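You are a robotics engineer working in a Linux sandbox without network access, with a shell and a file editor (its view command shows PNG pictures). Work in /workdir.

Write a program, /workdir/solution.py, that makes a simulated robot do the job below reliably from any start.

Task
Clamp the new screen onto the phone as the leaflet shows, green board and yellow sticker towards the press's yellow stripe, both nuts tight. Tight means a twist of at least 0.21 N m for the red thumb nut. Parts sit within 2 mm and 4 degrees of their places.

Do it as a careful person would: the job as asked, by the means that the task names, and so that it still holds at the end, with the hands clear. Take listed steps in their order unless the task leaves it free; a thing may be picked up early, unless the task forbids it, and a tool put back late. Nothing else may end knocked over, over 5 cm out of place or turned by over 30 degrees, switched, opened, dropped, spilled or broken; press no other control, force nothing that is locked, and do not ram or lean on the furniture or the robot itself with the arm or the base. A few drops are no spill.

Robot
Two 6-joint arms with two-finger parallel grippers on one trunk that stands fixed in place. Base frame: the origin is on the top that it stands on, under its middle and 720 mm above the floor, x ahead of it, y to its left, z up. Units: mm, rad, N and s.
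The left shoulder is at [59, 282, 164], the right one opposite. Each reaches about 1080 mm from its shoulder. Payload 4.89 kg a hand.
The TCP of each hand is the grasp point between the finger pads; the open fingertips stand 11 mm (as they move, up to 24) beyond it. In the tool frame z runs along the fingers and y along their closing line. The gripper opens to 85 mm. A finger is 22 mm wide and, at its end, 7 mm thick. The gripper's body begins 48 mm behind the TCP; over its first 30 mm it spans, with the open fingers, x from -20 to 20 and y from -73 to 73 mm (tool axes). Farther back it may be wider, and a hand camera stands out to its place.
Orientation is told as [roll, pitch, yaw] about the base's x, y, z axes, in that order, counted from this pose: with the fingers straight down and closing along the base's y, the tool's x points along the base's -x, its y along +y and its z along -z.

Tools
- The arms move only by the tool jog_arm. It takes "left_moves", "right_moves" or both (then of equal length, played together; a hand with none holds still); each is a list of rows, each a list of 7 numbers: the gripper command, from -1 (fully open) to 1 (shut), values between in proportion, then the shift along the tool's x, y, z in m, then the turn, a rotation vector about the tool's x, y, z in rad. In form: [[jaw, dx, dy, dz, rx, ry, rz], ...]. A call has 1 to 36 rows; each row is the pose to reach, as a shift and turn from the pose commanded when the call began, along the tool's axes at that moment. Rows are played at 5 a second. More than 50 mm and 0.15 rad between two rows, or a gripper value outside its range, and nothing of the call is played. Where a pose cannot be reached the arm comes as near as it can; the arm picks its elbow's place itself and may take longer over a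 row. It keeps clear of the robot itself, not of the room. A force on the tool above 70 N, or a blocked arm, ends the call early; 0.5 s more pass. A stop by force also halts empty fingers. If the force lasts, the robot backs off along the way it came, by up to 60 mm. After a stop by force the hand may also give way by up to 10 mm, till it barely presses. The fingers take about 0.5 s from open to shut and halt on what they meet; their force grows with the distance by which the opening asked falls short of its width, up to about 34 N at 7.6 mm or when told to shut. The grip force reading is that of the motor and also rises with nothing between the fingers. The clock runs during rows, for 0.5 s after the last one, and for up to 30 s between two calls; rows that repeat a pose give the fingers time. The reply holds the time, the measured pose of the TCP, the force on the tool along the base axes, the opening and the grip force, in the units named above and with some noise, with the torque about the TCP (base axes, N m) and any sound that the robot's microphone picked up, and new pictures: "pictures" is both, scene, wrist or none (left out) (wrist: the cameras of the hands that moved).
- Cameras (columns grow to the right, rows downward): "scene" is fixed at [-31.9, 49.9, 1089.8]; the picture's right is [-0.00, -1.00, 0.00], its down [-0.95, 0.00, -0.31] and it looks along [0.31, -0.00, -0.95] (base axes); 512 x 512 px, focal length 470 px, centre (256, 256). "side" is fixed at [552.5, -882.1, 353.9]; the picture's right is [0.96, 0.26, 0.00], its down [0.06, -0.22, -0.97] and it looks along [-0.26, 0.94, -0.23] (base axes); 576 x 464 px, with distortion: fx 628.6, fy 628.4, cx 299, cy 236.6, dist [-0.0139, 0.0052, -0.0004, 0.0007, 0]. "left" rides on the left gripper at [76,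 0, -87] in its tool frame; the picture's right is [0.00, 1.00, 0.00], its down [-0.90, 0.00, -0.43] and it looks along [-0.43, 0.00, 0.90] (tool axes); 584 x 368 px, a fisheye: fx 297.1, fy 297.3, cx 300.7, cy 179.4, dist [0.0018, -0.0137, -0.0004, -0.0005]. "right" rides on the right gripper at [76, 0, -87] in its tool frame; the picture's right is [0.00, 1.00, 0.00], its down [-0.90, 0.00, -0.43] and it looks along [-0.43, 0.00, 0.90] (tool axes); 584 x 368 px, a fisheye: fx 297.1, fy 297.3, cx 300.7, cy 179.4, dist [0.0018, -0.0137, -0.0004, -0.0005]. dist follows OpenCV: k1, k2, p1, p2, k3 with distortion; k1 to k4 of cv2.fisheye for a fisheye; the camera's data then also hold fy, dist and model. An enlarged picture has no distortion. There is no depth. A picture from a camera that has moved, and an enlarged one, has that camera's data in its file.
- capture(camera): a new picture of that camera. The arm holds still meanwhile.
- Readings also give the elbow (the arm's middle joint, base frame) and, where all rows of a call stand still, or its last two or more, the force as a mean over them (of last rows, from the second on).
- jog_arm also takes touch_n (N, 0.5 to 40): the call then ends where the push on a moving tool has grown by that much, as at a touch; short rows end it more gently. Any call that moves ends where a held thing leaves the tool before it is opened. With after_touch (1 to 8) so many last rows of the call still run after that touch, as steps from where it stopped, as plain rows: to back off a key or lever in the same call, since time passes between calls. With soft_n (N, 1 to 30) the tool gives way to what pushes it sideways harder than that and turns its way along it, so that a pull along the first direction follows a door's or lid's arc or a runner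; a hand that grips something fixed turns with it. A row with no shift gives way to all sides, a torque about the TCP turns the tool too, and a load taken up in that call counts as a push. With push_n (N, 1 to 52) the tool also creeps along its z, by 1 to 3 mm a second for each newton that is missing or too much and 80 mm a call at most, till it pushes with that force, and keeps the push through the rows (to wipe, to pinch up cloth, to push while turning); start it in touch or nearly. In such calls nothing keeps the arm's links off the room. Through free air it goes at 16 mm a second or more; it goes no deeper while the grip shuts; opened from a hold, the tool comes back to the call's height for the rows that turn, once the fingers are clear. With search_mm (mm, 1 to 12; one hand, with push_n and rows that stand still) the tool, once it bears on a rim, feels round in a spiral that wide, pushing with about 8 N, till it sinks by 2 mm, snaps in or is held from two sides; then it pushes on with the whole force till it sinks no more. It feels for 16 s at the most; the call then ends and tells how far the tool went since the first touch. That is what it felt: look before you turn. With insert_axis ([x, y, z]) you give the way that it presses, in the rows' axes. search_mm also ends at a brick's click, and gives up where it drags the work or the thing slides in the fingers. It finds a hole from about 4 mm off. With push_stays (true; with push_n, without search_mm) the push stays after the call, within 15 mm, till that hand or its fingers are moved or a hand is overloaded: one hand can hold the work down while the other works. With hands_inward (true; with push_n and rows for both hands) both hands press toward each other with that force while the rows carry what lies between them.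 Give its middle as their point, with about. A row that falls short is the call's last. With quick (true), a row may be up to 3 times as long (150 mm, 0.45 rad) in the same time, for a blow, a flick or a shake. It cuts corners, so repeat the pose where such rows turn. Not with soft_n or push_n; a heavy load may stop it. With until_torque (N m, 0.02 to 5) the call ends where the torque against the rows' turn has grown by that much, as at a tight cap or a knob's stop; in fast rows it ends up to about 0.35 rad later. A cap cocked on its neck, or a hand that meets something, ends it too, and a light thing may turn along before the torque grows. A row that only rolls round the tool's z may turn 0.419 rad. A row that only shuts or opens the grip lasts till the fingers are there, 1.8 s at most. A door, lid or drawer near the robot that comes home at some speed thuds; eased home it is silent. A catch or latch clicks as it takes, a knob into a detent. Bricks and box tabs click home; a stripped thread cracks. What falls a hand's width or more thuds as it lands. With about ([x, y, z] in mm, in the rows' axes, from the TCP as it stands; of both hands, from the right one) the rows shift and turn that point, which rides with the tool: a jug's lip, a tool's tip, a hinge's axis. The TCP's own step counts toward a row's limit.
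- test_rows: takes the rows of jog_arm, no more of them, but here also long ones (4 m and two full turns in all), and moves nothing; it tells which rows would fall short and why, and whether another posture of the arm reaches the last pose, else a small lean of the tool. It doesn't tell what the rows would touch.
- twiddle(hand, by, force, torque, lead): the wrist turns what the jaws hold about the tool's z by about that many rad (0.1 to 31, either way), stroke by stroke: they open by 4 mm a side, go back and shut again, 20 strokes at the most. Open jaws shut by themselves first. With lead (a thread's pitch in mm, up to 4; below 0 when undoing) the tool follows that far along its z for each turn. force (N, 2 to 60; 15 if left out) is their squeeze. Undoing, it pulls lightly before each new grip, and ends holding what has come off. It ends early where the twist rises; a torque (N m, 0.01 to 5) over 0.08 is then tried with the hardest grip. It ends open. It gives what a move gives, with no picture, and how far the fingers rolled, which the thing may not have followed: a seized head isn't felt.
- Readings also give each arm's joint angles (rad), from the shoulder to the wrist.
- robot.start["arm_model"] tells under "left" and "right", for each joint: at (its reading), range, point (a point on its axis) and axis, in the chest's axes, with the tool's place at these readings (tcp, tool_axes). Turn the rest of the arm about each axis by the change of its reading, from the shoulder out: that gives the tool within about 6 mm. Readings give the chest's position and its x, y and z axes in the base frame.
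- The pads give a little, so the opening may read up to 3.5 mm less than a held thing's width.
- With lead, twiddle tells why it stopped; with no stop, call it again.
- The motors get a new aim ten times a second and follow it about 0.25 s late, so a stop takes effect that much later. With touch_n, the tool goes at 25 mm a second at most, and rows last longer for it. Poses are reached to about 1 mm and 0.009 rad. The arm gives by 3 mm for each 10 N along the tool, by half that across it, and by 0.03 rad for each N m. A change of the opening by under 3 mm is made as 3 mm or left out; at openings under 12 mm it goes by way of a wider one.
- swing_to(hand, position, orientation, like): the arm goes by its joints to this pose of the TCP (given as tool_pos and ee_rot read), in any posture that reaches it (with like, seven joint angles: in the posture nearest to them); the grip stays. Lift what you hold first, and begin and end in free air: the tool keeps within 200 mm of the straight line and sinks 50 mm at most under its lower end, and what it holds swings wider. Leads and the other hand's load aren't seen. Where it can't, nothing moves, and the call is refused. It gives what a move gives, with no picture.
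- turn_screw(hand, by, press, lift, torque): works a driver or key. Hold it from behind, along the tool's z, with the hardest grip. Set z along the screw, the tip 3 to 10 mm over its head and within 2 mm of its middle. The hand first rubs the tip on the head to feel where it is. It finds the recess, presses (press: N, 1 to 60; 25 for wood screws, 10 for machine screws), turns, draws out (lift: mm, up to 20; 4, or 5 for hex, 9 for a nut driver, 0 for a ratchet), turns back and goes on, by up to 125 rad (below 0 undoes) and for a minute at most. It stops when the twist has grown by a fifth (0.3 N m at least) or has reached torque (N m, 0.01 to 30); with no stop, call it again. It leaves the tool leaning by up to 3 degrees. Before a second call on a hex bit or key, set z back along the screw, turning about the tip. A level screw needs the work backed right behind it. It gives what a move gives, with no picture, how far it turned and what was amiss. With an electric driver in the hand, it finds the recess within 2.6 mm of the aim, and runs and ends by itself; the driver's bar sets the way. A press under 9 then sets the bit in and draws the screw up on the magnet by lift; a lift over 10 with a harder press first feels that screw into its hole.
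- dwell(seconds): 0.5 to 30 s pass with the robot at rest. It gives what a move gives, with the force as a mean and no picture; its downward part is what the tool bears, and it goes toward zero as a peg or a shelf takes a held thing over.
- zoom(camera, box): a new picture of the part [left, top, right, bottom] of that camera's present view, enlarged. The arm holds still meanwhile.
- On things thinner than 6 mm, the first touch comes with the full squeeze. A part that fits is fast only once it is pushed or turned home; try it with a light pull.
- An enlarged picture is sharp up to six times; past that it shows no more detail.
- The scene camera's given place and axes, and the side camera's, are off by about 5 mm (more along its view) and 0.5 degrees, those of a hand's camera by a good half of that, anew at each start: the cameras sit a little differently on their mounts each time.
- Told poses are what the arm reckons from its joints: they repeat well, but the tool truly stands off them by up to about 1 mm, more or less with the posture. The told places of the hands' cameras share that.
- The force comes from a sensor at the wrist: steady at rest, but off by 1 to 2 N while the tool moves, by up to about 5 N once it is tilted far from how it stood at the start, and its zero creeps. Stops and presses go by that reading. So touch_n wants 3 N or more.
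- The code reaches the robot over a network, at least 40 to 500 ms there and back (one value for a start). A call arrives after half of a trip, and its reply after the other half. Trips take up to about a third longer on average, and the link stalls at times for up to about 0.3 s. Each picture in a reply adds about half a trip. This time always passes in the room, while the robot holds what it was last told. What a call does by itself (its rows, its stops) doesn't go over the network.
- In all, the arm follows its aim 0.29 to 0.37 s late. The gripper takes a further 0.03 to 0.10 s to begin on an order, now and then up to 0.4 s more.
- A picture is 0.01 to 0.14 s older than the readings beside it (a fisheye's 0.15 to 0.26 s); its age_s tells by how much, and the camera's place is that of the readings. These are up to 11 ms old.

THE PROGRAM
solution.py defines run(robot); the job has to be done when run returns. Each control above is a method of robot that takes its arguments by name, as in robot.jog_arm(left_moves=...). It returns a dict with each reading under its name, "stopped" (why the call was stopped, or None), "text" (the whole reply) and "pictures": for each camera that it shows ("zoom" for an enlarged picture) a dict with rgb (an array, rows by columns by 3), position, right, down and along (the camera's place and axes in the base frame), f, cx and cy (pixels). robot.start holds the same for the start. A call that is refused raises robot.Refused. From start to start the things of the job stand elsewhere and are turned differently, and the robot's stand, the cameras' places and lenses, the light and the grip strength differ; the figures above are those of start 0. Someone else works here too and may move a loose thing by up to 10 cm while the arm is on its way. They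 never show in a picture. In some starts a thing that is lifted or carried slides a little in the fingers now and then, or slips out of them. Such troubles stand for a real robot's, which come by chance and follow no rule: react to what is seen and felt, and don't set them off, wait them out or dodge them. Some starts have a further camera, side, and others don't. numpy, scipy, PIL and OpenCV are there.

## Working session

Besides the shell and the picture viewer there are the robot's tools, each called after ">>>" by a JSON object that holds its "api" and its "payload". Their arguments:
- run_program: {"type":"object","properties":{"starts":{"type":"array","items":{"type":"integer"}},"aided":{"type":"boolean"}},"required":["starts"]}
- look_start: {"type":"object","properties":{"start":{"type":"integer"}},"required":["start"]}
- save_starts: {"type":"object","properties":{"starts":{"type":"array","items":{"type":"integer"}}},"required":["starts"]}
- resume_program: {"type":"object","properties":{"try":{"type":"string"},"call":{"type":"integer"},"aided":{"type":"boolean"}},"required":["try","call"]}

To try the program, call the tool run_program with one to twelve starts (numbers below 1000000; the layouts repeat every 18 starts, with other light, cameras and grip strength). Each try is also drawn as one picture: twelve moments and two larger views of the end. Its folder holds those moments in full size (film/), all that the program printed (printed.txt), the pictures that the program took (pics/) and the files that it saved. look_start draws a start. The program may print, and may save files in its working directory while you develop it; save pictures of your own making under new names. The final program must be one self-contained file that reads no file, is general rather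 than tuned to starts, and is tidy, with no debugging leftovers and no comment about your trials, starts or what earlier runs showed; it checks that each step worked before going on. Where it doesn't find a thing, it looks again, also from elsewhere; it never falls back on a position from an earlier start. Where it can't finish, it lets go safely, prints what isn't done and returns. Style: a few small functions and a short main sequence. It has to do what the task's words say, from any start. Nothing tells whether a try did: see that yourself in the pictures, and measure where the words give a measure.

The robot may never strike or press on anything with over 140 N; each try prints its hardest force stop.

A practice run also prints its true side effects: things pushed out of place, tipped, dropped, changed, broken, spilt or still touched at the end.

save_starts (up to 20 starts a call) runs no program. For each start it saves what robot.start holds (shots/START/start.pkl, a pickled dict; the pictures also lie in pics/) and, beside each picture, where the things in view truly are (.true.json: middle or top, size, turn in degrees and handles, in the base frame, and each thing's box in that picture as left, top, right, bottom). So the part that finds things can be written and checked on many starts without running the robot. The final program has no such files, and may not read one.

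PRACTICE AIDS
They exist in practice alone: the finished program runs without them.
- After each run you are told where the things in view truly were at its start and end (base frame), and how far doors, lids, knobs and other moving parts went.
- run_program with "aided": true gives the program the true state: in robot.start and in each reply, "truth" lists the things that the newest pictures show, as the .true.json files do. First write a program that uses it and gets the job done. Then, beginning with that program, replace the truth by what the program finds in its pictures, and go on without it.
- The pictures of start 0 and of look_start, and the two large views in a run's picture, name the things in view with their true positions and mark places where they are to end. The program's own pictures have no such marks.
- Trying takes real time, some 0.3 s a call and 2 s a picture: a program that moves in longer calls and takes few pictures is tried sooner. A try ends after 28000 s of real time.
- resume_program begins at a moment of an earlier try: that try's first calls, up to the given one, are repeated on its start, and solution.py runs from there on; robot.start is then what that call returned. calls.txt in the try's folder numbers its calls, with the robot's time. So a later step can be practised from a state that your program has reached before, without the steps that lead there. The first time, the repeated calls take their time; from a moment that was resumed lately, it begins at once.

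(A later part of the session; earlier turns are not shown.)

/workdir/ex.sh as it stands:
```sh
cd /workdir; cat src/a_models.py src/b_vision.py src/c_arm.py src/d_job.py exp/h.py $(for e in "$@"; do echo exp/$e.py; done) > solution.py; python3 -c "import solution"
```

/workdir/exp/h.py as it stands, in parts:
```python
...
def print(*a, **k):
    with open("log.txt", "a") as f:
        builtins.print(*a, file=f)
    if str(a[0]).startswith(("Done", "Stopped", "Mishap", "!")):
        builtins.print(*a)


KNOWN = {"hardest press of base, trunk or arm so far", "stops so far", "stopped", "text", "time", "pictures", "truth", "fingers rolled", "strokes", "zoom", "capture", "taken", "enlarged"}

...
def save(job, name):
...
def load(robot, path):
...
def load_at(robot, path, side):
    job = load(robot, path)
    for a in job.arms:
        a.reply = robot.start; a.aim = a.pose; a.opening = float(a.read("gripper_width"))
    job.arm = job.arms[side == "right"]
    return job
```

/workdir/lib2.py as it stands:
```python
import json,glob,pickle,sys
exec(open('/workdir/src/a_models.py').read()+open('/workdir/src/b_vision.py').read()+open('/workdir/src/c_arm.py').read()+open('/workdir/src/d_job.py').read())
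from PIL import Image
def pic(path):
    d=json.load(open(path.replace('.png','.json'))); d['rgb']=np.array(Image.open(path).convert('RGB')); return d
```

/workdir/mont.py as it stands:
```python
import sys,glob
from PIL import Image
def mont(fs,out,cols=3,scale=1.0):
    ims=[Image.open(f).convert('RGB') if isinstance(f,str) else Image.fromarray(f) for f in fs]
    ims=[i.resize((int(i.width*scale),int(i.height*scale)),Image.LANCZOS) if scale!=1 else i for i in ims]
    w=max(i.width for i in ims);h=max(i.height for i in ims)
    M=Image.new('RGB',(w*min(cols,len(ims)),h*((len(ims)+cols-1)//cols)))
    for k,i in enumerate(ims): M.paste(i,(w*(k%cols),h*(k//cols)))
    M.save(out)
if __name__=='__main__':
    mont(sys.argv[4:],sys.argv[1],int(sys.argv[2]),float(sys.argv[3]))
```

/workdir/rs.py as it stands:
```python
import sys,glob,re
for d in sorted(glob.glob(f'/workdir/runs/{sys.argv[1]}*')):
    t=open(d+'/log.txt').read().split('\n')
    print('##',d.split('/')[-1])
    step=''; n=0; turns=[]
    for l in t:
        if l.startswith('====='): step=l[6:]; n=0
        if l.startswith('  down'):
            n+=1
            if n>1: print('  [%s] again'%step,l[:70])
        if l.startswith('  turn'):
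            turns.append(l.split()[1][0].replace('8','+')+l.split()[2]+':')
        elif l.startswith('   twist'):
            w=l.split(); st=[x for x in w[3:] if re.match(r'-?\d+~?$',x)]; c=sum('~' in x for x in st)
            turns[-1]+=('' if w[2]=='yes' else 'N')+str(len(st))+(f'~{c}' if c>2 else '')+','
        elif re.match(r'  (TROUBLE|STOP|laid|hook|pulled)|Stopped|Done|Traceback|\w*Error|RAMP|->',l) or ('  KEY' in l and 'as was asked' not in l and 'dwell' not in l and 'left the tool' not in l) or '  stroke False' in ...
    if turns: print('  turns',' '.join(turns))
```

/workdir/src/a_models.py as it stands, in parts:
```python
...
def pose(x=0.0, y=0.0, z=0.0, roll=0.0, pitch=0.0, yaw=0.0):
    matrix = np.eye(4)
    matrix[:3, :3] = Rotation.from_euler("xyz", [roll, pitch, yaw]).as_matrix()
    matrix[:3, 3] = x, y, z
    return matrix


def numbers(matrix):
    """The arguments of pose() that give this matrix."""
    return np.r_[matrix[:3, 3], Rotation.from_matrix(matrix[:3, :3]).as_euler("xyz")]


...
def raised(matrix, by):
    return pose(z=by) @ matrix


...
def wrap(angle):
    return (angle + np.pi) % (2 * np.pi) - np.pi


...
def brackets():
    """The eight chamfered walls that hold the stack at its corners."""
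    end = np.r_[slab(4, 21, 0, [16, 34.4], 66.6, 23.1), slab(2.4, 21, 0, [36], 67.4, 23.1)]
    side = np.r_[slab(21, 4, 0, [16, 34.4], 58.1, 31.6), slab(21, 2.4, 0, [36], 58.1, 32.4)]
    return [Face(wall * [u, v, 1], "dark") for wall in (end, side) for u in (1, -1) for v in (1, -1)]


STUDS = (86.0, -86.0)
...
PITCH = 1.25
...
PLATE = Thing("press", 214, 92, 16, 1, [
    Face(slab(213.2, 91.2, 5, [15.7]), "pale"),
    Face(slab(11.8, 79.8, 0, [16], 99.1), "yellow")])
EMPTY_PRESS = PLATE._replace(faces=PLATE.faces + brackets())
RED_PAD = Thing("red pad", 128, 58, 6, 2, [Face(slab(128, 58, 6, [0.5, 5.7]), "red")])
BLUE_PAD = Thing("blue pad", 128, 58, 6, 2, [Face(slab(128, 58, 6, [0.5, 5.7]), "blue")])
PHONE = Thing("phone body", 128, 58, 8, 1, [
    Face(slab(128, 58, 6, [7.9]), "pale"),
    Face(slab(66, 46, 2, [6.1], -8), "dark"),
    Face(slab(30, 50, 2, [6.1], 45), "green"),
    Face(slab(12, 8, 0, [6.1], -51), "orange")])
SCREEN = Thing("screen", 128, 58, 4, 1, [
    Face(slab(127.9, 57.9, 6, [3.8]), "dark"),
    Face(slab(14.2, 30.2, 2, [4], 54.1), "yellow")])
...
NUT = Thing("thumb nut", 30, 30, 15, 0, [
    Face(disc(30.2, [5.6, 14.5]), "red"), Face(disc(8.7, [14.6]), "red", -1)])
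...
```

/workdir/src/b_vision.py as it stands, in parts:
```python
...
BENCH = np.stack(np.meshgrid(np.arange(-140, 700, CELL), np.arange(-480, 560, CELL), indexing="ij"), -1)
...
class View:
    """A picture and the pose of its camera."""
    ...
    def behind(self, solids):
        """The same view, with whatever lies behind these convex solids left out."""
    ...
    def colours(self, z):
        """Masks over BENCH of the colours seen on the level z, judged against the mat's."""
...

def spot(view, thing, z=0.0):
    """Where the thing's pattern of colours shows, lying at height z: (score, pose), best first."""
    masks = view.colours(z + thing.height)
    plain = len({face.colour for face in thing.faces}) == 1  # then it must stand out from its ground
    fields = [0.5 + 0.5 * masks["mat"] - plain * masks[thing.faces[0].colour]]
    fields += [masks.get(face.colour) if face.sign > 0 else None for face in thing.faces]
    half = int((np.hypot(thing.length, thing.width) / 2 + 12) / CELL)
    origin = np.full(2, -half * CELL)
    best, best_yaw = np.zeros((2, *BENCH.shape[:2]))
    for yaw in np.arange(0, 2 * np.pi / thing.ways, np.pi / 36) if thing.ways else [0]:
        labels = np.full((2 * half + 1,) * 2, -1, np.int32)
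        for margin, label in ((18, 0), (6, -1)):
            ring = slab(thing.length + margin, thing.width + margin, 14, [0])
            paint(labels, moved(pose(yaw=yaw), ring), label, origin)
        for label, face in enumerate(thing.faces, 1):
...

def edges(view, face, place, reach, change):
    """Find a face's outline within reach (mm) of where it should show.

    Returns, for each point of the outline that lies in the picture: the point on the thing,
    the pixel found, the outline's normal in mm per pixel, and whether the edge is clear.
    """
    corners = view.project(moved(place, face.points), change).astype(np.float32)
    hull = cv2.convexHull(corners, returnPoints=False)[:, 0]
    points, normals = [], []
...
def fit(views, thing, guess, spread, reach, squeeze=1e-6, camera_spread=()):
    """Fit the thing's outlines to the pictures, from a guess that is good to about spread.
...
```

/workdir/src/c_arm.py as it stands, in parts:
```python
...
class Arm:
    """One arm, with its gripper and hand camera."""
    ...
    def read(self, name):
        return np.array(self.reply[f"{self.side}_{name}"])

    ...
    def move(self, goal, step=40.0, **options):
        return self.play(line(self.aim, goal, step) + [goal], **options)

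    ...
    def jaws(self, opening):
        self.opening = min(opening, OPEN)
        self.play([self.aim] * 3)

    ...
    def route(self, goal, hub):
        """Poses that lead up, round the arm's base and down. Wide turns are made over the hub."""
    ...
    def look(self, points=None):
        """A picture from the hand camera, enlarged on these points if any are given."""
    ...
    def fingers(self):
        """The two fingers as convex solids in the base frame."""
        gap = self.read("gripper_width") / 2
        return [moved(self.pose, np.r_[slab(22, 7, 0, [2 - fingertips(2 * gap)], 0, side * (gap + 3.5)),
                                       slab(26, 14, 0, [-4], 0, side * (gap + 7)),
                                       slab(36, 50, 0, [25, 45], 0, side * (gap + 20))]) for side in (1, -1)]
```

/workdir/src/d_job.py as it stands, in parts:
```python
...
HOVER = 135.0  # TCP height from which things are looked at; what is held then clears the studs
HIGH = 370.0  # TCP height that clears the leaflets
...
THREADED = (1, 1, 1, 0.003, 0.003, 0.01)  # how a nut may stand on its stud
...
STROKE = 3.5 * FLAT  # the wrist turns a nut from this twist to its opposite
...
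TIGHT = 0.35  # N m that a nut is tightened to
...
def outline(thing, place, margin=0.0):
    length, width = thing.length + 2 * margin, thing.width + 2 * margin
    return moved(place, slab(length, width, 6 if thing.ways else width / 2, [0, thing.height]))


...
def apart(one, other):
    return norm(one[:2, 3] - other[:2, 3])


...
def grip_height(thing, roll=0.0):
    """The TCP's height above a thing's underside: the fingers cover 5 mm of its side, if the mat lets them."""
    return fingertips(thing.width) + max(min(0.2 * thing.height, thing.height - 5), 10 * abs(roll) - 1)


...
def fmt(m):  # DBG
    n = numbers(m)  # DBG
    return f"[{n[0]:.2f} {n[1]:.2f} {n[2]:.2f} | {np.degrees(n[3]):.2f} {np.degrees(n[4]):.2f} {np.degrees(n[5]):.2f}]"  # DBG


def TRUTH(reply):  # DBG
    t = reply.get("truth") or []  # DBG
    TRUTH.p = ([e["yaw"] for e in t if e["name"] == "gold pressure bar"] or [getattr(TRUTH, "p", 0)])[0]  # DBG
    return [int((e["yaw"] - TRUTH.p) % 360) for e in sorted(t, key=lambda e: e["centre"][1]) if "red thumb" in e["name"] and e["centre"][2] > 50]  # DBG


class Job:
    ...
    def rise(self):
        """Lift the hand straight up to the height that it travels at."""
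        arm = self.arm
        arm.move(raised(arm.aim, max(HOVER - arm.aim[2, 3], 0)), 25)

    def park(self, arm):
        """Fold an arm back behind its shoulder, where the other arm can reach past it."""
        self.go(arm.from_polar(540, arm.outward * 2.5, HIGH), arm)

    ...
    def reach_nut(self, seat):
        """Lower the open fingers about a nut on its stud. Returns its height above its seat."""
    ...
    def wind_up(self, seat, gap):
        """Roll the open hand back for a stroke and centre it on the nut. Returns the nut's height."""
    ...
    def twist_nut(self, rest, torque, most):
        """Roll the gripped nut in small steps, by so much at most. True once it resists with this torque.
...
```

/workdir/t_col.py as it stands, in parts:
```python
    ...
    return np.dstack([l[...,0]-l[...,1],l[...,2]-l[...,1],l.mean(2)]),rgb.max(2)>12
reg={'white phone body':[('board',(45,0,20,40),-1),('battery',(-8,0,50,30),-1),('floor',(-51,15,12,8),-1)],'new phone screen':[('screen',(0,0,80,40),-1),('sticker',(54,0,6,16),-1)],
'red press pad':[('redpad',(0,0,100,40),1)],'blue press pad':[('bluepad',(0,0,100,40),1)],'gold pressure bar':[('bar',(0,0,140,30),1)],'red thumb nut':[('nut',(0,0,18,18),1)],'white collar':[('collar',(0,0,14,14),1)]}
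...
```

```bash
cd /workdir && sed -i "s/and 'dwell' not in l/and 'dwell' not in l and 'head pan' not in l/" rs.py && sed -i 's/KNOWN = {/KNOWN = {"head pan, tilt", /' exp/h.py && ls runs/056_start50/pics/*right.png && python3 mont.py /tmp/m.png 3 1 runs/056_start40/pics/009_left.png runs/056_start40/pics/044_right.png runs/056_start40/pics/048_right.png runs/056_start50/pics/0*9_left.png $(ls runs/056_start50/pics/*right.png | sed -n 2,3p)
```

```text
runs/056_start50/pics/000_right.png
runs/056_start50/pics/045_right.png
runs/056_start50/pics/049_right.png
runs/056_start50/pics/060_right.png
runs/056_start50/pics/064_right.png
runs/056_start50/pics/075_right.png
runs/056_start50/pics/078_right.png
```

View /tmp/m.png

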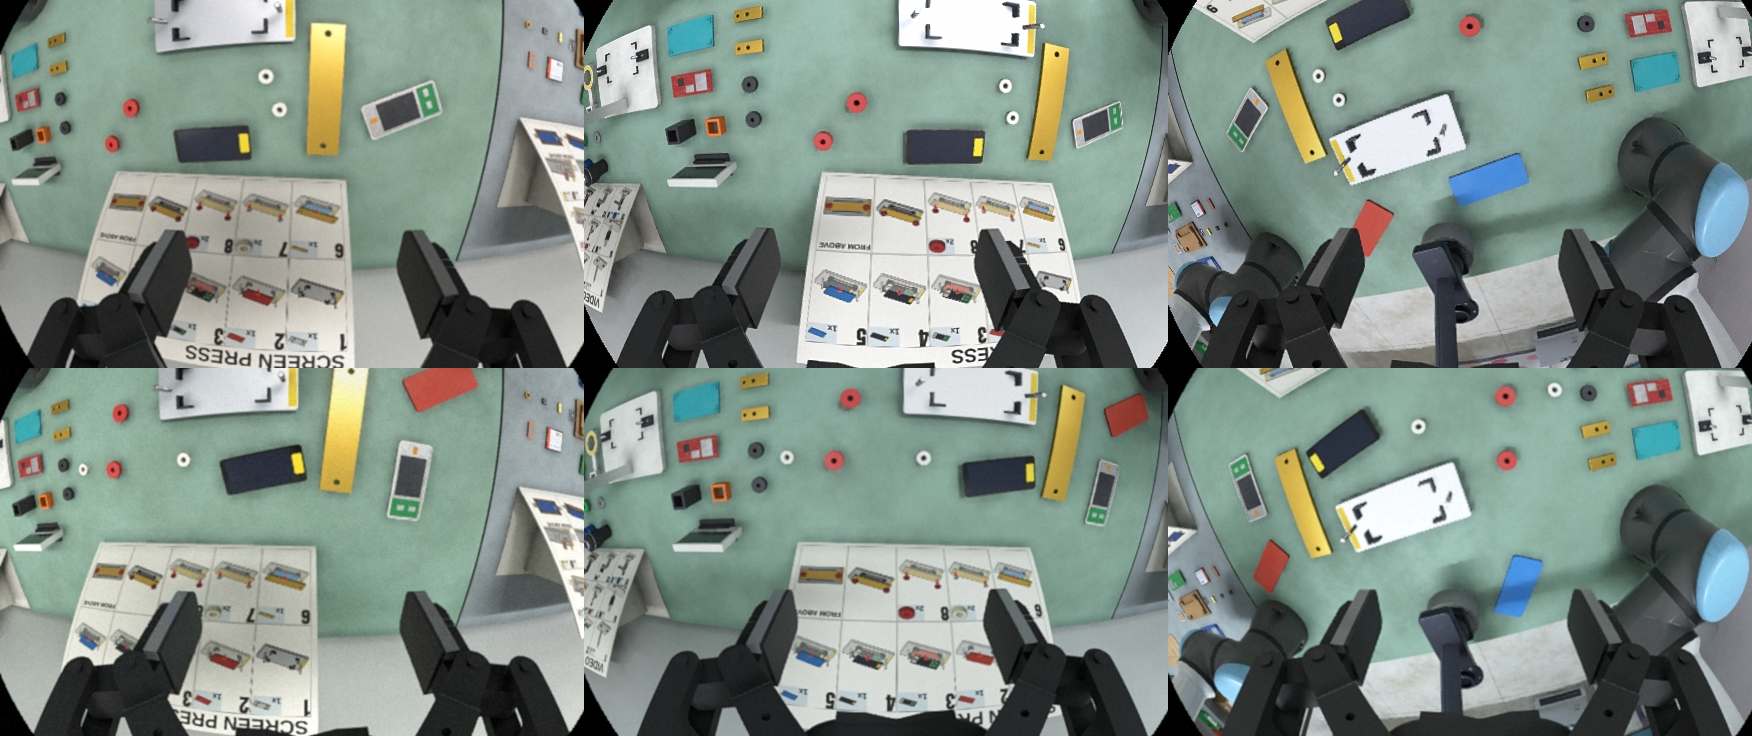

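```bash
cd /workdir && cat > /tmp/t.py <<'E'
exec(open('/workdir/lib2.py').read())
ims=[]
for f in ['runs/056_start40/pics/044_right.png','runs/056_start40/pics/048_right.png','runs/056_start50/pics/045_right.png','runs/056_start50/pics/049_right.png']:
    v=View(pic(f)); print(f,[(round(s,2),fmt(p)) for s,p in spot(v,PLATE)])
    m=v.colours(16)
    im=np.zeros((*BENCH.shape[:2],3),np.uint8)
    for n,c in (('mat',(0,90,0)),('dark',(60,60,60)),('pale',(220,220,220)),('yellow',(255,220,0)),('red',(255,0,0)),('blue',(0,0,255))): im[m[n]>0]=c
    ims.append(cv2.resize(im[100:280,140:380],None,fx=2,fy=2,interpolation=0))
    print(fit([v],PLATE,pose(222,10,0,yaw=np.pi/2),(8,8,4,.01,.01,.1),8)[1])
Image.fromarray(np.concatenate(ims,1)).save('/tmp/m.png')
E
python3 /tmp/t.py
```

```text
runs/056_start40/pics/044_right.png [(np.float64(0.39), '[250.00 56.00 0.00 | 0.00 0.00 70.00]'), (np.float64(0.36), '[628.00 -214.00 0.00 | 0.00 0.00 170.00]'), (np.float64(0.32), '[488.00 84.00 0.00 | 0.00 0.00 135.00]')]
0.8191489361702128
runs/056_start40/pics/048_right.png [(np.float64(0.46), '[238.00 66.00 0.00 | 0.00 0.00 65.00]'), (np.float64(0.25), '[514.00 190.00 0.00 | 0.00 0.00 -155.00]')]
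0.8675373134328358
runs/056_start50/pics/045_right.png [(np.float64(0.44), '[232.00 64.00 0.00 | 0.00 0.00 85.00]'), (np.float64(0.35), '[636.00 -244.00 0.00 | 0.00 0.00 180.00]'), (np.float64(0.22), '[462.00 120.00 0.00 | 0.00 0.00 160.00]')]
0.843915343915344
runs/056_start50/pics/049_right.png [(np.float64(0.56), '[224.00 60.00 0.00 | 0.00 0.00 85.00]')]
0.8283582089552238
```

View /tmp/m.png

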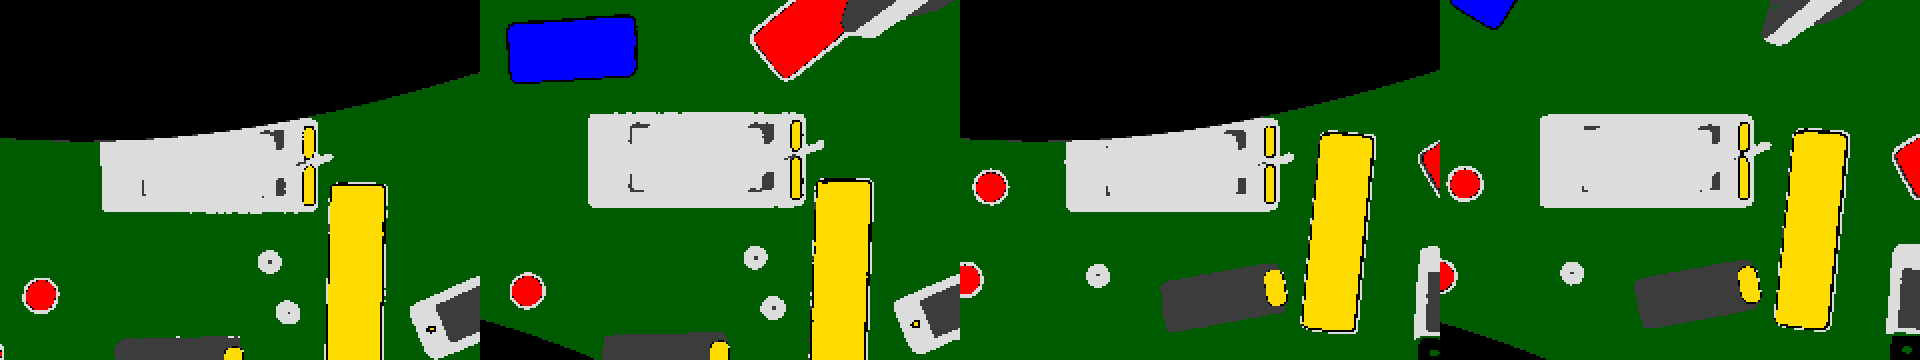

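```bash
cd /workdir && ls -t exp/ | head -12; for r in 045 046 047 048 049 050; do echo "## $r"; grep -hE "^(VAR|RAMP|->|Done|Stopped)" runs/${r}*/log.txt | cut -c1-200 | head -12; done; grep -A3 -E "^  turn" runs/056_start69/log.txt | grep -E "twist|turn" | cut -c1-260 | head -12
```

```text
h.py
v.py
n.py
t5.py
t4.py
t3.py
t2.py
t1.py
e19.py
e18.py
drop.py
e17.py
## 045
RAMP -86.0 335 -41/336 -44/336 -17/336 -34/337 -34/337 -36/337 -12/338 -10/339
RAMP 86.0 324 -22/326 -8/329
Done
## 046
VAR {'null': True, 'push': 12, 'down': 4}
RAMP 0 -2/2 1/2 3/2 -9/2 -16/3 -20/4 -20/5 -18/7 -> [182, 188]
RAMP 1 -38/0 -44/0 -47/0 -41/0 -41/0 -38/0 -37/0 -37/0 -> [182, 188]
VAR {'smooth': 0.1}
RAMP 0 -24/1 -24/2 -11/4 -21/5 -17/7 -> [212, 188]
RAMP 1 -38/0 -56/0 -49/0 -46/0 -43/0 -39/1 -41/1 -27/1 -> [212, 189]
VAR {'twiddle': 1.6, 'force': 60}
RAMP 0 -18/1 -19/3 -20/5 -9/6 -> [211, 189]
RAMP 1 -41/0 -52/0 -48/0 -46/0 -44/0 -31/0 -41/0 -30/0 -> [211, 189]
VAR {'smooth': 0.3, 'span': 1.81}
RAMP 0 -7/1 -2/1 8/1 -6/2 -19/2 -33/3 -30/4 -17/6 -> [181, 189]
RAMP 1 -29/0 -47/0 -42/0 -45/0 -44/0 -44/0 -39/0 -35/0 -> [181, 189]
## 047
VAR {}
RAMP 0 4/1 5/1 -15/1 -29/1 -39/2 -30/4 -39/5 -19/7 -> [178, 308]
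RAMP 1 0/-1 -1/-1 4/-3 1/-7 -> [178, 102]
VAR {'twiddle': 1.6, 'force': 60}
RAMP 0 6/3 2/3 9/3 7/3 -9/3 -25/3 -25/5 -24/6 -> [179, 305]
RAMP 1 5/0 2/2 1/3 3/4 0/6 -> [179, 121]
VAR {'null': True}
RAMP 0 7/0 5/0 -4/0 -24/0 -24/1 -28/3 -16/4 -22/6 -> [180, 309]
RAMP 1 1/1 -4/3 -6/5 -5/7 -> [180, 129]
Done
## 048
VAR {'lift': 2.4}
RAMP 1  -> [178, 217]
RAMP 0 -26/0 -30/1 -36/2 -19/4 -15/5 -32/7 -> [222, 313]
RAMP 1 -10/2 -7/4 -3/5 -7/7 -> [222, 89]
VAR {}
RAMP 0 -1/0 4/0 -13/1 -3/3 -16/4 0/6 -> [132, 325]
RAMP 1 -5/3 -5/5 -2/6 -> [132, 101]
VAR {'rev': True, 'lift': 2.4}
RAMP 0  -> [269, 101]
RAMP 1 -10/0 -25/0 -24/1 -30/3 -29/4 -15/6 -> [52, 148]
RAMP 0 1/0 -1/0 -3/0 -5/2 -5/4 -5/6 -> [181, 148]
VAR {'rev': True}
## 049
RAMP 0  -> [148, 328]
RAMP 0  -> [90, 328]
RAMP 0  -> [42, 328]
RAMP 1 -22/1 -24/2 -21/4 -20/6 -> [42, 131]
RAMP 1  -> [107, 132]
RAMP 1  -> [108, 133]
RAMP 1  -> [140, 86]
RAMP 0 -5/1 -4/3 -2/5 -4/7 -> [159, 85]
Done
## 050
RAMP 1  -> [178, 217]
VAR 0
RAMP 1 -10/2 -9/2 -1/2 0/2 3/2 -12/2 -> [316, 21]
RAMP 0 7/2 5/2 -21/2 -32/2 -47/3 -40/3 -> [319, 22]
VAR 1
RAMP 1 -15/1 -4/1 -9/1 -12/1 -8/1 -5/1 -> [320, 23]
RAMP 0 -13/2 -12/2 -9/2 -7/2 1/2 2/2 -> [322, 24]
VAR 2
RAMP 1 -14/2 -15/2 -14/2 -14/2 -9/2 -9/2 -> [322, 24]
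RAMP 0 -13/2 -16/2 -4/2 -10/3 -11/3 2/3 -> [325, 25]
VAR 3
RAMP 1 -20/1 -14/1 -14/1 -14/1 -11/1 -3/1 -> [325, 26]
  turn -86.0 0.56 [224, 79]
  turn 86.0 0.42 [132, 79]
  turn -86.0 0.29 [133, 348]
  turn 86.0 0.74 [339, 34]
  turn -86.0 0.37 [343, 34]
  turn 86.0 0.57 [343, 35]
  turn -86.0 -0.05 [338, 35]
```

```bash
cd /workdir && grep -E "^  turn|^   twist|^  press|^  nut" runs/056_start69/log.txt | tail -50 | grep -A32 "turn -86.0 0.29" | cut -c1-260; grep saved runs/056_start69/log.txt | tail -2; cat exp/t5.py | head -60; cat runs/056_start69/*.json 2>/dev/null | head -c 600; ls runs/056_start69
```

```text
  turn -86.0 0.29 [133, 348]
   twist 0.35 no 0 5 4 1 7 -1 6 6 8~ 11 9 12 2 5~ 16~ 5 7~ 10~ 0 7~ 11~ 13 6~ 14~ 8~ 9 22 14 11~ 14 12~ 18 11 [325, 35]
  press [-9.96 5.65 -0.02 | -0.01 0.00 -5.33] 0.94
  press [0.01 -0.16 0.02 | -0.03 -0.01 -0.01] 0.93
  nut [0.43 0.09 0.74 | -0.01 0.01 -84.09] 0.76 1.1
  turn 86.0 0.74 [339, 34]
   twist 0.35 yes 19 18 14 9 -7 15 35 [343, 34]
   twist -0.2 yes -39 [343, 34]
   twist 0.35 yes 42 [343, 34]
  press [0.27 -0.03 -0.08 | -0.02 -0.03 -0.09] 0.93
  nut [0.09 0.33 0.37 | 0.00 0.01 96.02] 0.71 0.3
  turn -86.0 0.37 [343, 34]
   twist 0.35 yes 17 6 6 -4 43 [343, 35]
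   twist -0.2 yes -26 [343, 35]
   twist 0.35 yes 43 [343, 35]
  press [-0.69 0.55 -0.05 | -0.02 0.01 -0.24] 0.94
  nut [0.19 0.21 0.57 | -0.01 0.01 -83.76] 0.8 0.58
  turn 86.0 0.57 [343, 35]
   twist 0.35 yes 20 19 14 11 1 15 35 [338, 35]
   twist -0.2 yes -38 [338, 35]
   twist 0.35 yes 44 [338, 35]
  press [0.35 0.13 -0.09 | -0.01 -0.03 -0.03] 0.91
  nut [-0.05 0.46 -0.05 | 0.00 0.02 96.28] 0.75 -0.25
  turn -86.0 -0.05 [338, 35]
   twist 0.35 yes 18 13 4 1 -7 46 [338, 35]
   twist -0.2 yes -22 [338, 35]
   twist 0.35 yes 40 [338, 35]
saved 8 at call 422
saved 9 at call 501


def dang(a, b):
    return (a - b + 180) % 360 - 180


def back(job, seat, by, ramp=False):
    arm = job.arm
    job.wind_up(seat, job.reach_nut(seat))
    arm.roll(STROKE - by)
    k = int(seat[0, 3] > 0); y0 = TRUTH(arm.reply)[k]; z0 = job.robot.dwell(seconds=0.5)[f"{arm.side}_torque"][2]
    arm.jaws(0); arm.move(raised(arm.aim, -1.5)); out = []
    for _ in range(25 * ramp):
        arm.roll(arm.twist + 0.03); y = TRUTH(arm.reply)[k]
        out.append(f"{(arm.read('torque')[2] - z0) * 100:.0f}/{dang(y, y0)}")
        if abs(dang(y, y0)) > 5: break
    arm.roll(STROKE, PITCH)
    arm.jaws(42)
    print("RAMP", k, " ".join(out[-6:]), "->", TRUTH(arm.reply))


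def tighten(job):
    seats = [s for _, s in job.placed[:-3:-1]]
    if LIFT: back(job, seats[1], LIFT)
    for n in range(CYCLES):
        print("VAR", n)
        try:
            _tighten(job)
        except Trouble as t:
            print("Stopped", t); return
        back(job, seats[1], 4.6, True); back(job, seats[0], 2.2, True)


Job.tighten = tighten
calls.txt
film
film.png
log.txt
pics
printed.txt
solution.py
state_0.pkl
state_1.pkl
state_2.pkl
state_3.pkl
state_4.pkl
state_5.pkl
state_6.pkl
state_7.pkl
state_8.pkl
state_9.pkl
```

```bash
cd /workdir && python3 - <<'E'
p='src/a_models.py'; s=open(p).read()
s=s.replace("EMPTY_PRESS = PLATE._replace(faces=PLATE.faces + brackets())\n","BARE_PLATE = PLATE._replace(faces=PLATE.faces[:1], ways=2)\nEMPTY_PRESS = PLATE._replace(faces=PLATE.faces + brackets())\n")
open(p,'w').write(s)
E
cat > /tmp/t.py <<'E'
exec(open('/workdir/lib2.py').read())
import re,os
seen=set()
for d in sorted(glob.glob('/workdir/runs/0[1-5]*_start*'),reverse=True):
    st=int(d.split('start')[-1])
    fs=[f for f in sorted(glob.glob(d+'/pics/*.png')) if re.search(r'_(left|right)\.png',f) and '/000_' not in f]
    if st in seen or not os.path.exists(d+'/log.txt') or 'cal left' not in open(d+'/log.txt').read(): continue
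    seen.add(st); out=[]
    true=[float(x) for x in re.findall(r'cal left \[(\S+) (\S+) \S+ \| \S+ \S+ (\S+)\]',open(d+'/log.txt').read())[-1]]
    for f in fs[:4]:
        v=View(pic(f))
        if v.camera[2,3]<400: continue
        found=[fit([v],PLATE,g@pose(yaw=y),(8,8,4,.01,.01,.1),8)[:2] for _,g in spot(v,BARE_PLATE) for y in (0,np.pi)]
        ok=lambda p: norm(p[:2,3]-true[:2])<12 and abs(wrap(numbers(p)[5]-np.radians(true[2])))<.05
        out.append("%.2f/%.2f"%(max([s for p,s in found if ok(p)],default=0),max([s for p,s in found if not ok(p)],default=0)))
    print(st,[round(t) for t in true],*out)
E
timeout 550 python3 /tmp/t.py; grep -n dwell runs/056_start69/calls.txt | cut -c1-60; sed -n 552,566p runs/056_start69/calls.txt | cut -c1-120
```

```text
69 [222, 10, 90] 0.35/0.21 0.71/0.58 0.86/0.71 0.86/0.72
51 [222, 11, 90] 0.73/0.61 0.65/0.58 0.87/0.70 0.85/0.73
50 [222, 10, 90] 0.81/0.63 0.74/0.58 0.85/0.68 0.83/0.73
43 [272, 60, 90] 0.83/0.74 0.83/0.73 0.90/0.73 0.87/0.71
40 [222, 10, 90] 0.81/0.62 0.73/0.57 0.82/0.73 0.87/0.74
37 [222, 10, 90] 0.83/0.65 0.74/0.59 0.81/0.70 0.83/0.82
33 [222, 9, 90] 0.83/0.62 0.74/0.59 0.77/0.67 0.82/0.73
32 [222, 11, 90] 0.00/0.33 0.73/0.58 0.85/0.71 0.83/0.74
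30 [272, 60, 90] 0.85/0.74 0.86/0.70 0.89/0.73 0.86/0.71
25 [272, 60, 90] 0.88/0.70 0.87/0.72 0.88/0.70 0.87/0.72
22 [222, 10, 90] 0.25/0.21 0.66/0.60 0.76/0.75 0.79/0.76
19 [223, 10, 90] 0.81/0.62 0.69/0.56 0.83/0.70 0.84/0.73
9 [272, 60, 90] 0.83/0.72 0.83/0.72 0.90/0.73 0.86/0.73
7 [272, 60, 90] 0.85/0.73 0.86/0.71 0.90/0.76 0.88/0.71
5 [272, 62, 90] 0.73/0.65 0.79/0.66 0.89/0.71 0.82/0.72
4 [223, 9, 90] 0.85/0.68 0.67/0.60 0.88/0.72 0.82/0.81
15 [222, 10, 90] 0.91/0.63 0.76/0.60 0.84/0.70 0.85/0.72
12 [272, 60, 90] 0.83/0.73 0.83/0.72 0.89/0.72 0.87/0.70
10 [222, 10, 90] 0.87/0.62 0.69/0.57 0.69/0.66 0.79/0.72
1 [223, 10, 90] 0.71/0.61 0.64/0.56 0.77/0.71 0.81/0.81
513:513 1058.0 s dwell
542:542 1097.5 s dwell
572:572 1143.5 s dwell
620:620 1205.7 s dwell
644:644 1245.9 s dwell
665:665 1277.7 s dwell
689:689 1318.5 s dwell
552 1109.5 s jog_arm
553 1110.7 s jog_arm
554 1111.8 s jog_arm
555 1113.0 s jog_arm
556 1114.1 s jog_arm
557 1115.3 s jog_arm
558 1116.6 s jog_arm
559 1117.8 s jog_arm
560 1118.9 s jog_arm
561 1120.5 s jog_arm
562 1122.0 s jog_arm
563 1127.6 s jog_arm
564 1131.8 s jog_arm
565 1133.1 s jog_arm
566 1133.3 s zoom
```

```bash
cd /workdir && python3 - <<'E'
p='src/a_models.py'; s=open(p).read()
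s=s.replace("BARE_PLATE = PLATE._replace(faces=PLATE.faces[:1], ways=2)\n","")
open(p,'w').write(s)
p='src/b_vision.py'; s=open(p).read()
s=s.replace("""    fields += [masks.get(face.colour) if face.sign > 0 else None for face in thing.faces]
""","""    fields += [masks[thing.faces[0].colour]]
    fields += [cv2.dilate(masks[face.colour], np.ones((3, 3))) if face.sign > 0 and face.colour in masks else None
               for face in thing.faces[1:]]  # blur narrows the small marks
""")
open(p,'w').write(s)
E
ls shots/1; python3 -c "
import json; d=json.load(open([f for f in __import__('glob').glob('/workdir/shots/1/**/*scene*.true.json',recursive=True)][0])); print(str(d)[:400])"
cat > /tmp/t.py <<'E'
exec(open('/workdir/lib2.py').read())
import re,os
new=spot
src=open('/workdir/src_old55/b_vision.py').read(); i=src.index('def spot('); exec(src[i:src.index('def edges')]); old=spot
seen=set()
for d in sorted(glob.glob('/workdir/runs/0[1-5]*_start*'),reverse=True):
    st=int(d.split('start')[-1])
    fs=[f for f in sorted(glob.glob(d+'/pics/*.png')) if re.search(r'_(left|right)\.png',f) and '/000_' not in f]
    if st in seen or not os.path.exists(d+'/log.txt') or 'cal left' not in open(d+'/log.txt').read(): continue
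    seen.add(st); out=[]
    T=json.load(open(glob.glob(f'/workdir/shots/{st%18}/**/*scene*.true.json',recursive=True)[0])); T=T if isinstance(T,list) else T['things']
    true={PLATE.name:[float(x) for x in re.findall(r'cal left \[(\S+) (\S+) ',open(d+'/log.txt').read())[-1]]}
    for t,n in ((PHONE,'white phone body'),(SCREEN,'new phone screen')): true[t.name]=([e['centre'][:2] for e in T if e['name']==n] or [[0,0]])[0]
    vs=[v for v in map(View,map(pic,fs[:4])) if v.camera[2,3]>400]
    for t in (PLATE,PHONE,SCREEN):
        for sp in (old,new):
            found=[(s,norm(p[:2,3]-true[t.name])<18) for v in vs for s,p in sp(v,t)]
            out.append("%d:%.2f/%.2f"%(sum(o for s,o in found),max([s for s,o in found if o],default=0),max([s for s,o in found if not o],default=0)))
        out.append('|')
    print(st,*out)
E
timeout 570 python3 /tmp/t.py
```

```text
pics
start.pkl
{'time_s': 0.0, 'things': [{'name': 'red press pad', 'centre': [92.0, 172.0, 3.0], 'size': [128.0, 58.0, 6.0], 'yaw': 124.0, 'tilt': 0, 'foot_top_z': [0.0, 6.0], 'box': [139, 314, 190, 337]}, {'name': 'white phone body', 'centre': [307.0, 189.0, 4.0], 'size': [128.0, 58.0, 8.0], 'yaw': -171.0, 'tilt': 0, 'foot_top_z': [0.0, 8.0], 'box': [188, 233, 227, 281]}, {'name': 'new phone screen', 'centre':
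```

```bash
cd /workdir && (OMP_NUM_THREADS=1 timeout 3000 python3 -u /tmp/t.py > /tmp/spot.txt 2>&1 &) ; cat > exp/w.py <<'E'


CUM = {}


def track(reply):
    a = TRUTH(reply)
    if len(a) == 2:
        for k in (0, 1):
            CUM[k] = CUM[k] + (CUM[k, 0] - a[k] + 180) % 360 - 180 if k in CUM else CUM0
            CUM[k, 0] = a[k]


_play = Arm.play


def play(self, poses, **options):
    ok = _play(self, poses, **options)
    track(self.reply)
    return ok


Arm.play = play
cum = lambda: f"(-{CUM[0]} +{CUM[1]})"
SEAT = lambda k: pose(STUDS[1 - k], 0, 57, yaw=np.pi * (k == 0))


def stack(job):
    t = job.arm.reply["truth"]
    print("X stack", [(e["name"].split()[-1], e["foot_top_z"], e["tilt"]) for e in t if 44 < e["centre"][2] < 80 and apart(pose(*e["centre"]), job.press) < 100], [(e["centre"], e["yaw"]) for e in t if "bar" in e["name"]])


_turn_nut = Job.turn_nut


def turn_nut(self, seat, *a):
    r = _turn_nut(self, seat, *a)
    print("X visit", "-+"[int(seat[0, 3] > 0)], r, cum())
    return r


Job.turn_nut = turn_nut


def run(robot):
    job = load_at(robot, STATE, SIDE)
    job.arm.jaws(job.arm.opening)
    try:
        experiment(job)
    except Trouble as t:
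        print("Stopped", t)
    stack(job)
E
cat > exp/v.py <<'E'

STATE, SIDE, CUM0 = "/workdir/runs/056_start69/state_9.pkl", "left", 2161


def fast(job, k, by, step):
    arm, seat = job.arm, SEAT(k)
    job.wind_up(seat, job.reach_nut(seat))
    rest = job.robot.dwell(seconds=0.5)
    print("X before", cum())
    arm.jaws(0); arm.move(raised(arm.aim, -1.5))
    print("X gripped", cum())
    turns = -np.arange(step, by + 1e-3, step)
    ok = arm.play([arm.aim @ pose(z=PITCH * t / (2 * np.pi), yaw=t) for t in turns], until_torque=0.35)
    print("X fast", k, ok, round(STROKE - arm.twist, 2), arm.read("torque")[2] - rest[arm.side + "_torque"][2], arm.read("contact_force"), cum())
    job.twist_nut(rest, TIGHT, 1.5)
    print("X slow", cum())
    arm.jaws(42)


def experiment(job):
    fast(job, 0, 2.4, 0.2)
    fast(job, 1, 2.4, 0.2)
    for k in (0, 1, 0, 1):
        job.turn_nut(SEAT(k), np.pi)
E
python3 - <<'E'
import pickle
c,s=pickle.load(open('/workdir/runs/056_start69/state_9.pkl','rb')); print(c,s['arm'])
E
bash ex.sh w v
```

```text
501 1
```

```bash
cd /workdir && sed -i 's/state_9.pkl", "left"/state_9.pkl", "right"/' exp/v.py && bash ex.sh w v
```

```text
(no output)
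```

>>> {"api": "resume_program", "payload": {"try": "056_start69", "call": 562, "aided": true}}

```text
start 69: the program ran to its end; ended at 1466 s after 236 calls; force stops 0; side effects: none; picture: runs/057_start69/film.png
truly, at the start (base frame, mm): red press pad middle [210.0, 303.0, 3.0], turned -73.0 degrees; white phone body middle [381.0, 252.0, 4.0], turned -22.0 degrees; new phone screen middle [419.0, -8.0, 10.0], turned -96.0 degrees; blue press pad middle [147.0, -187.0, 3.0], turned 90.0 degrees; gold pressure bar middle [325.0, 61.0, 5.0], turned -91.0 degrees; white collar middle [136.0, 71.0, 5.0], turned -17.0 degrees; white collar middle [403.0, -213.0, 5.0], turned 106.0 degrees; red thumb nut middle [405.0, 100.0, 8.0], turned 127.0 degrees; red thumb nut middle [327.0, -115.0, 8.0], turned 65.0 degrees; screen press leaflet middle [574.0, 10.0, 133.0], turned -90.0 degrees; small white monitor middle [455.0, -435.0, 43.0], turned -90.0 degrees; black thumb nut middle [373.0, -330.0, 8.0], turned -90.0 degrees; screen rest middle [419.0, -8.0, 4.0], turned -96.0 degrees; monitor rest middle [455.0, -435.0, 9.0], turned -90.0 degrees; short orange spacer middle [380.0, -407.0, 10.0], turned -90.0 degrees; black thumb nut middle [315.0, -330.0, 8.0], turned -90.0 degrees
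truly, at the end (base frame, mm): red press pad middle [207.0, 22.0, 19.0], turned -101.0 degrees; white phone body middle [206.0, 22.0, 26.0], turned -100.0 degrees; new phone screen middle [206.0, 22.0, 30.0], turned -100.0 degrees; blue press pad middle [206.0, 22.0, 35.0], turned 80.0 degrees; gold pressure bar middle [206.0, 22.0, 43.0], turned -101.0 degrees; white collar middle [190.0, -63.0, 52.0], turned 147.0 degrees; white collar middle [222.0, 106.0, 52.0], turned 165.0 degrees; red thumb nut middle [190.0, -63.0, 64.0], turned -72.0 degrees; red thumb nut middle [222.0, 106.0, 64.0], turned -160.0 degrees; screen press middle [206.0, 22.0, 37.0], turned -101.0 degrees; screen rest middle [419.0, -8.0, 4.0], turned -96.0 degrees; screen press leaflet middle [574.0, 10.0, 133.0], turned -90.0 degrees; gold vibration motor middle [185.0, 530.0, 3.0], turned -90.0 degrees; gold board clamp middle [200.0, -330.0, 4.0], turned -90.0 degrees; gold board clamp middle [255.0, -330.0, 4.0], turned -90.0 degrees; orange ringer middle [250.0, 545.0, 3.0], turned -90.0 degrees
```

```bash
cd /workdir; grep -E "^X|twist|Stopped" runs/057*/log.txt | cut -c1-220; cat /tmp/spot.txt
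```

```text
X before (-2161 +2161)
X gripped (-2160 +2161)
X fast 0 True 2.4 0.02 [ 0.9  1.2 -5.4] (-2277 +2140)
   twist 0.35 no -6~ -1 2~ 9~ 15 -1 8~ 22~ 28 34 15 30 28~ 4~ 11~ 19~ 22~ 0 1 1 [14, 45]
X slow (-2280 +2104)
X before (-2280 +2104)
X gripped (-2279 +2104)
X fast 1 False 1.97 0.11 [ 0.2 -0.4  0.3] (-2281 +2193)
   twist 0.35 no 10 12 16 19 17 5~ 14 12 11 2~ 2 -12~ -13 5 19 18 10 12~ [45, 274]
X slow (-2249 +2235)
   twist 0.35 yes 0~ 21~ 8~ 12 17~ 17~ 11~ 23~ 12~ 6~ 10~ -3~ -3~ 14~ 28~ 30~ 5~ 19~ 23~ 20~ 27~ 16~ 21~ 33~ 35~ [25, 304]
   twist -0.2 yes 2~ -8~ -9~ -4 -8 -14~ -13 -16 -23~ [25, 304]
   twist 0.35 no 25 27 26 21 -3~ 11~ 13~ 25~ 22~ -4~ -1~ -1 [26, 305]
X visit - False (-2268 +2204)
   twist 0.35 yes 25 24 24 9 4 0 -10 17 23 27 25 41 [29, 301]
   twist -0.2 yes 15 -4 -7 -42 [29, 302]
   twist 0.35 yes 38 [29, 302]
X visit + True (-2265 +2207)
   twist 0.35 yes 16 17 18 16 10 -1 -5 32 37 [29, 302]
   twist -0.2 yes 3 -27 [29, 302]
   twist 0.35 yes 39 [29, 302]
X visit - True (-2265 +2207)
   twist 0.35 yes 31 27 25 23 18 16 12 0 -1 8 31 38 [29, 301]
   twist -0.2 yes 5 4 -22 [29, 301]
   twist 0.35 yes 40 [29, 301]
X visit + True (-2265 +2208)
X stack [('collar', [48.0, 57.0], 0), ('collar', [48.0, 57.0], 0), ('nut', [57.0, 72.0], 0), ('nut', [57.0, 72.0], 0)] [([206.0, 22.0, 43.0], -101.0)]
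69 3:0.61/0.37 4:0.92/0.45 | 3:0.54/0.00 3:0.82/0.00 | 4:0.90/0.23 4:0.90/0.28 |
51 3:0.59/0.38 4:0.90/0.45 | 3:0.55/0.00 3:0.78/0.00 | 4:0.89/0.21 4:0.91/0.29 |
50 2:0.62/0.56 4:0.92/0.39 | 3:0.54/0.00 3:0.86/0.00 | 4:0.84/0.22 4:0.84/0.23 |
43 3:0.65/0.46 4:0.96/0.48 | 1:0.52/0.00 1:0.84/0.00 | 3:0.88/0.38 3:0.90/0.42 |
40 1:0.65/0.46 4:0.94/0.44 | 3:0.53/0.00 3:0.82/0.00 | 4:0.91/0.22 4:0.92/0.28 |
37 4:0.64/0.37 4:0.91/0.43 | 4:0.56/0.00 4:0.85/0.00 | 4:0.89/0.25 4:0.90/0.26 |
33 3:0.62/0.42 4:0.91/0.45 | 3:0.51/0.00 3:0.83/0.00 | 4:0.85/0.22 4:0.86/0.28 |
32 2:0.60/0.57 4:0.90/0.40 | 3:0.55/0.00 3:0.85/0.00 | 4:0.86/0.21 4:0.86/0.22 |
30 4:0.64/0.40 4:0.95/0.46 | 3:0.42/0.00 3:0.68/0.00 | 3:0.90/0.31 3:0.91/0.38 |
25 4:0.68/0.44 4:0.95/0.49 | 1:0.55/0.00 1:0.86/0.00 | 3:0.89/0.41 3:0.90/0.43 |
22 1:0.62/0.48 4:0.92/0.42 | 3:0.49/0.00 3:0.81/0.00 | 4:0.89/0.22 4:0.89/0.30 |
19 4:0.62/0.36 4:0.91/0.41 | 4:0.51/0.00 4:0.81/0.00 | 4:0.86/0.26 4:0.88/0.29 |
9 4:0.63/0.42 4:0.93/0.46 | 3:0.49/0.00 4:0.79/0.00 | 3:0.87/0.24 3:0.89/0.28 |
```

```bash
cd /workdir && cat > exp/v.py <<'E'

STATE, SIDE, CUM0 = "/workdir/runs/056_start69/state_9.pkl", "right", 2161


def experiment(job):
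    left, right = job.arms
    job.wind_up(SEAT(0), job.reach_nut(SEAT(0)))
    job.arm = left
    left.opening = 42
    out = job.press @ pose(200, 0, HIGH, yaw=-np.pi / 2)
    print("X go", left.play(left.route(out, out)), fmt(left.pose))
    over = job.press @ pose(86, 0, HOVER, yaw=-np.pi / 2)
    print("X go", left.move(raised(out, HOVER - HIGH) @ pose(0, -50)), left.move(over), fmt(left.pose))
    print("X go", left.move(raised(over, 57 + grip_height(NUT) - HOVER), 5, touch_n=8), left.twist)
    guess = job.press @ SEAT(1)
    view = left.look(outline(NUT, guess)).behind(left.fingers())
    seen, support = fit([view], NUT, guess, THREADED, 3)[:2]
    print("X nut", fmt(inv(guess) @ seen), support)
    left.move(pose(*seen[:3, 3] + [0, 0, grip_height(NUT)], yaw=numbers(left.aim)[5]))
    rest = job.robot.dwell(seconds=0.5)
    arms = [right, left]
    for arm in arms:
        arm.jaws(0); arm.move(raised(arm.aim, -1.5))
    print("X gripped", cum())
    zero = [np.array(rest[a.side + "_torque"])[2] for a in arms]
    force = [np.array(rest[a.side + "_contact_force"]) for a in arms]
    log = []
    reply = left.reply
    for _ in range(60):
        felt = [reply[a.side + "_torque"][2] - z for a, z in zip(arms, zero)]
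        off = [np.array(reply[a.side + "_contact_force"]) - f - [0, 0, 3] for a, f in zip(arms, force)]
        log.append(" ".join(f"{CUM[k] % 1000}:{felt[k] * 100:.0f}" + "~" * int(norm(off[k]) > 6) for k in (0, 1)))
        if min(felt) > 0.35: break
        rows = {}
        for a, f, o in zip(arms, felt, off):
            turn = -0.05 * (f < 0.35)
            goal = pose(*0.08 * o.clip(-4, 4)) @ a.aim @ pose(z=PITCH * turn / (2 * np.pi), yaw=turn)
            rows.update(a.rows([goal] * 2)); a.aim = goal
        reply = job.robot.jog_arm(**rows); track(reply)
        if reply["stopped"]: print("X", reply["stopped"]); break
    print("X both", " | ".join(log))
    for arm in arms:
        arm.reply = reply; arm.aim = arm.pose
        arm.jaws(42)
    stack(job)
    job.rise(); left.move(raised(out, HOVER - HIGH) @ pose(0, -50)); left.move(out); job.park(left)
    job.arm = right
    for k in (0, 1, 0, 1):
        job.turn_nut(SEAT(k), np.pi)
E
bash ex.sh w v
```

```text
(no output)
```

>>> {"api": "resume_program", "payload": {"try": "056_start69", "call": 562, "aided": true}}

```text
start 69: the program ran to its end; ended at 1571 s after 319 calls; force stops 0; side effects: none; picture: runs/058_start69/film.png
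truly, at the start (base frame, mm): red press pad middle [210.0, 303.0, 3.0], turned -73.0 degrees; white phone body middle [381.0, 252.0, 4.0], turned -22.0 degrees; new phone screen middle [419.0, -8.0, 10.0], turned -96.0 degrees; blue press pad middle [147.0, -187.0, 3.0], turned 90.0 degrees; gold pressure bar middle [325.0, 61.0, 5.0], turned -91.0 degrees; white collar middle [136.0, 71.0, 5.0], turned -17.0 degrees; white collar middle [403.0, -213.0, 5.0], turned 106.0 degrees; red thumb nut middle [405.0, 100.0, 8.0], turned 127.0 degrees; red thumb nut middle [327.0, -115.0, 8.0], turned 65.0 degrees; screen press leaflet middle [574.0, 10.0, 133.0], turned -90.0 degrees; small white monitor middle [455.0, -435.0, 43.0], turned -90.0 degrees; black thumb nut middle [373.0, -330.0, 8.0], turned -90.0 degrees; screen rest middle [419.0, -8.0, 4.0], turned -96.0 degrees; monitor rest middle [455.0, -435.0, 9.0], turned -90.0 degrees; short orange spacer middle [380.0, -407.0, 10.0], turned -90.0 degrees; black thumb nut middle [315.0, -330.0, 8.0], turned -90.0 degrees
truly, at the end (base frame, mm): red press pad middle [213.0, 22.0, 19.0], turned -93.0 degrees; white phone body middle [213.0, 22.0, 26.0], turned -93.0 degrees; new phone screen middle [213.0, 22.0, 30.0], turned -93.0 degrees; blue press pad middle [213.0, 22.0, 35.0], turned 87.0 degrees; gold pressure bar middle [213.0, 22.0, 43.0], turned -94.0 degrees; white collar middle [208.0, -64.0, 53.0], turned 164.0 degrees; white collar middle [218.0, 107.0, 52.0], turned 178.0 degrees; red thumb nut middle [208.0, -64.0, 65.0], turned 52.0 degrees; red thumb nut middle [218.0, 108.0, 64.0], turned 99.0 degrees; screen press middle [213.0, 22.0, 37.0], turned -93.0 degrees; screen rest middle [419.0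, -8.0, 4.0], turned -96.0 degrees; screen press leaflet middle [574.0, 10.0, 133.0], turned -90.0 degrees; gold vibration motor middle [185.0, 530.0, 3.0], turned -90.0 degrees; gold board clamp middle [200.0, -330.0, 4.0], turned -90.0 degrees; orange ringer middle [250.0, 545.0, 3.0], turned -90.0 degrees; gold board clamp middle [255.0, -330.0, 4.0], turned -90.0 degrees
```

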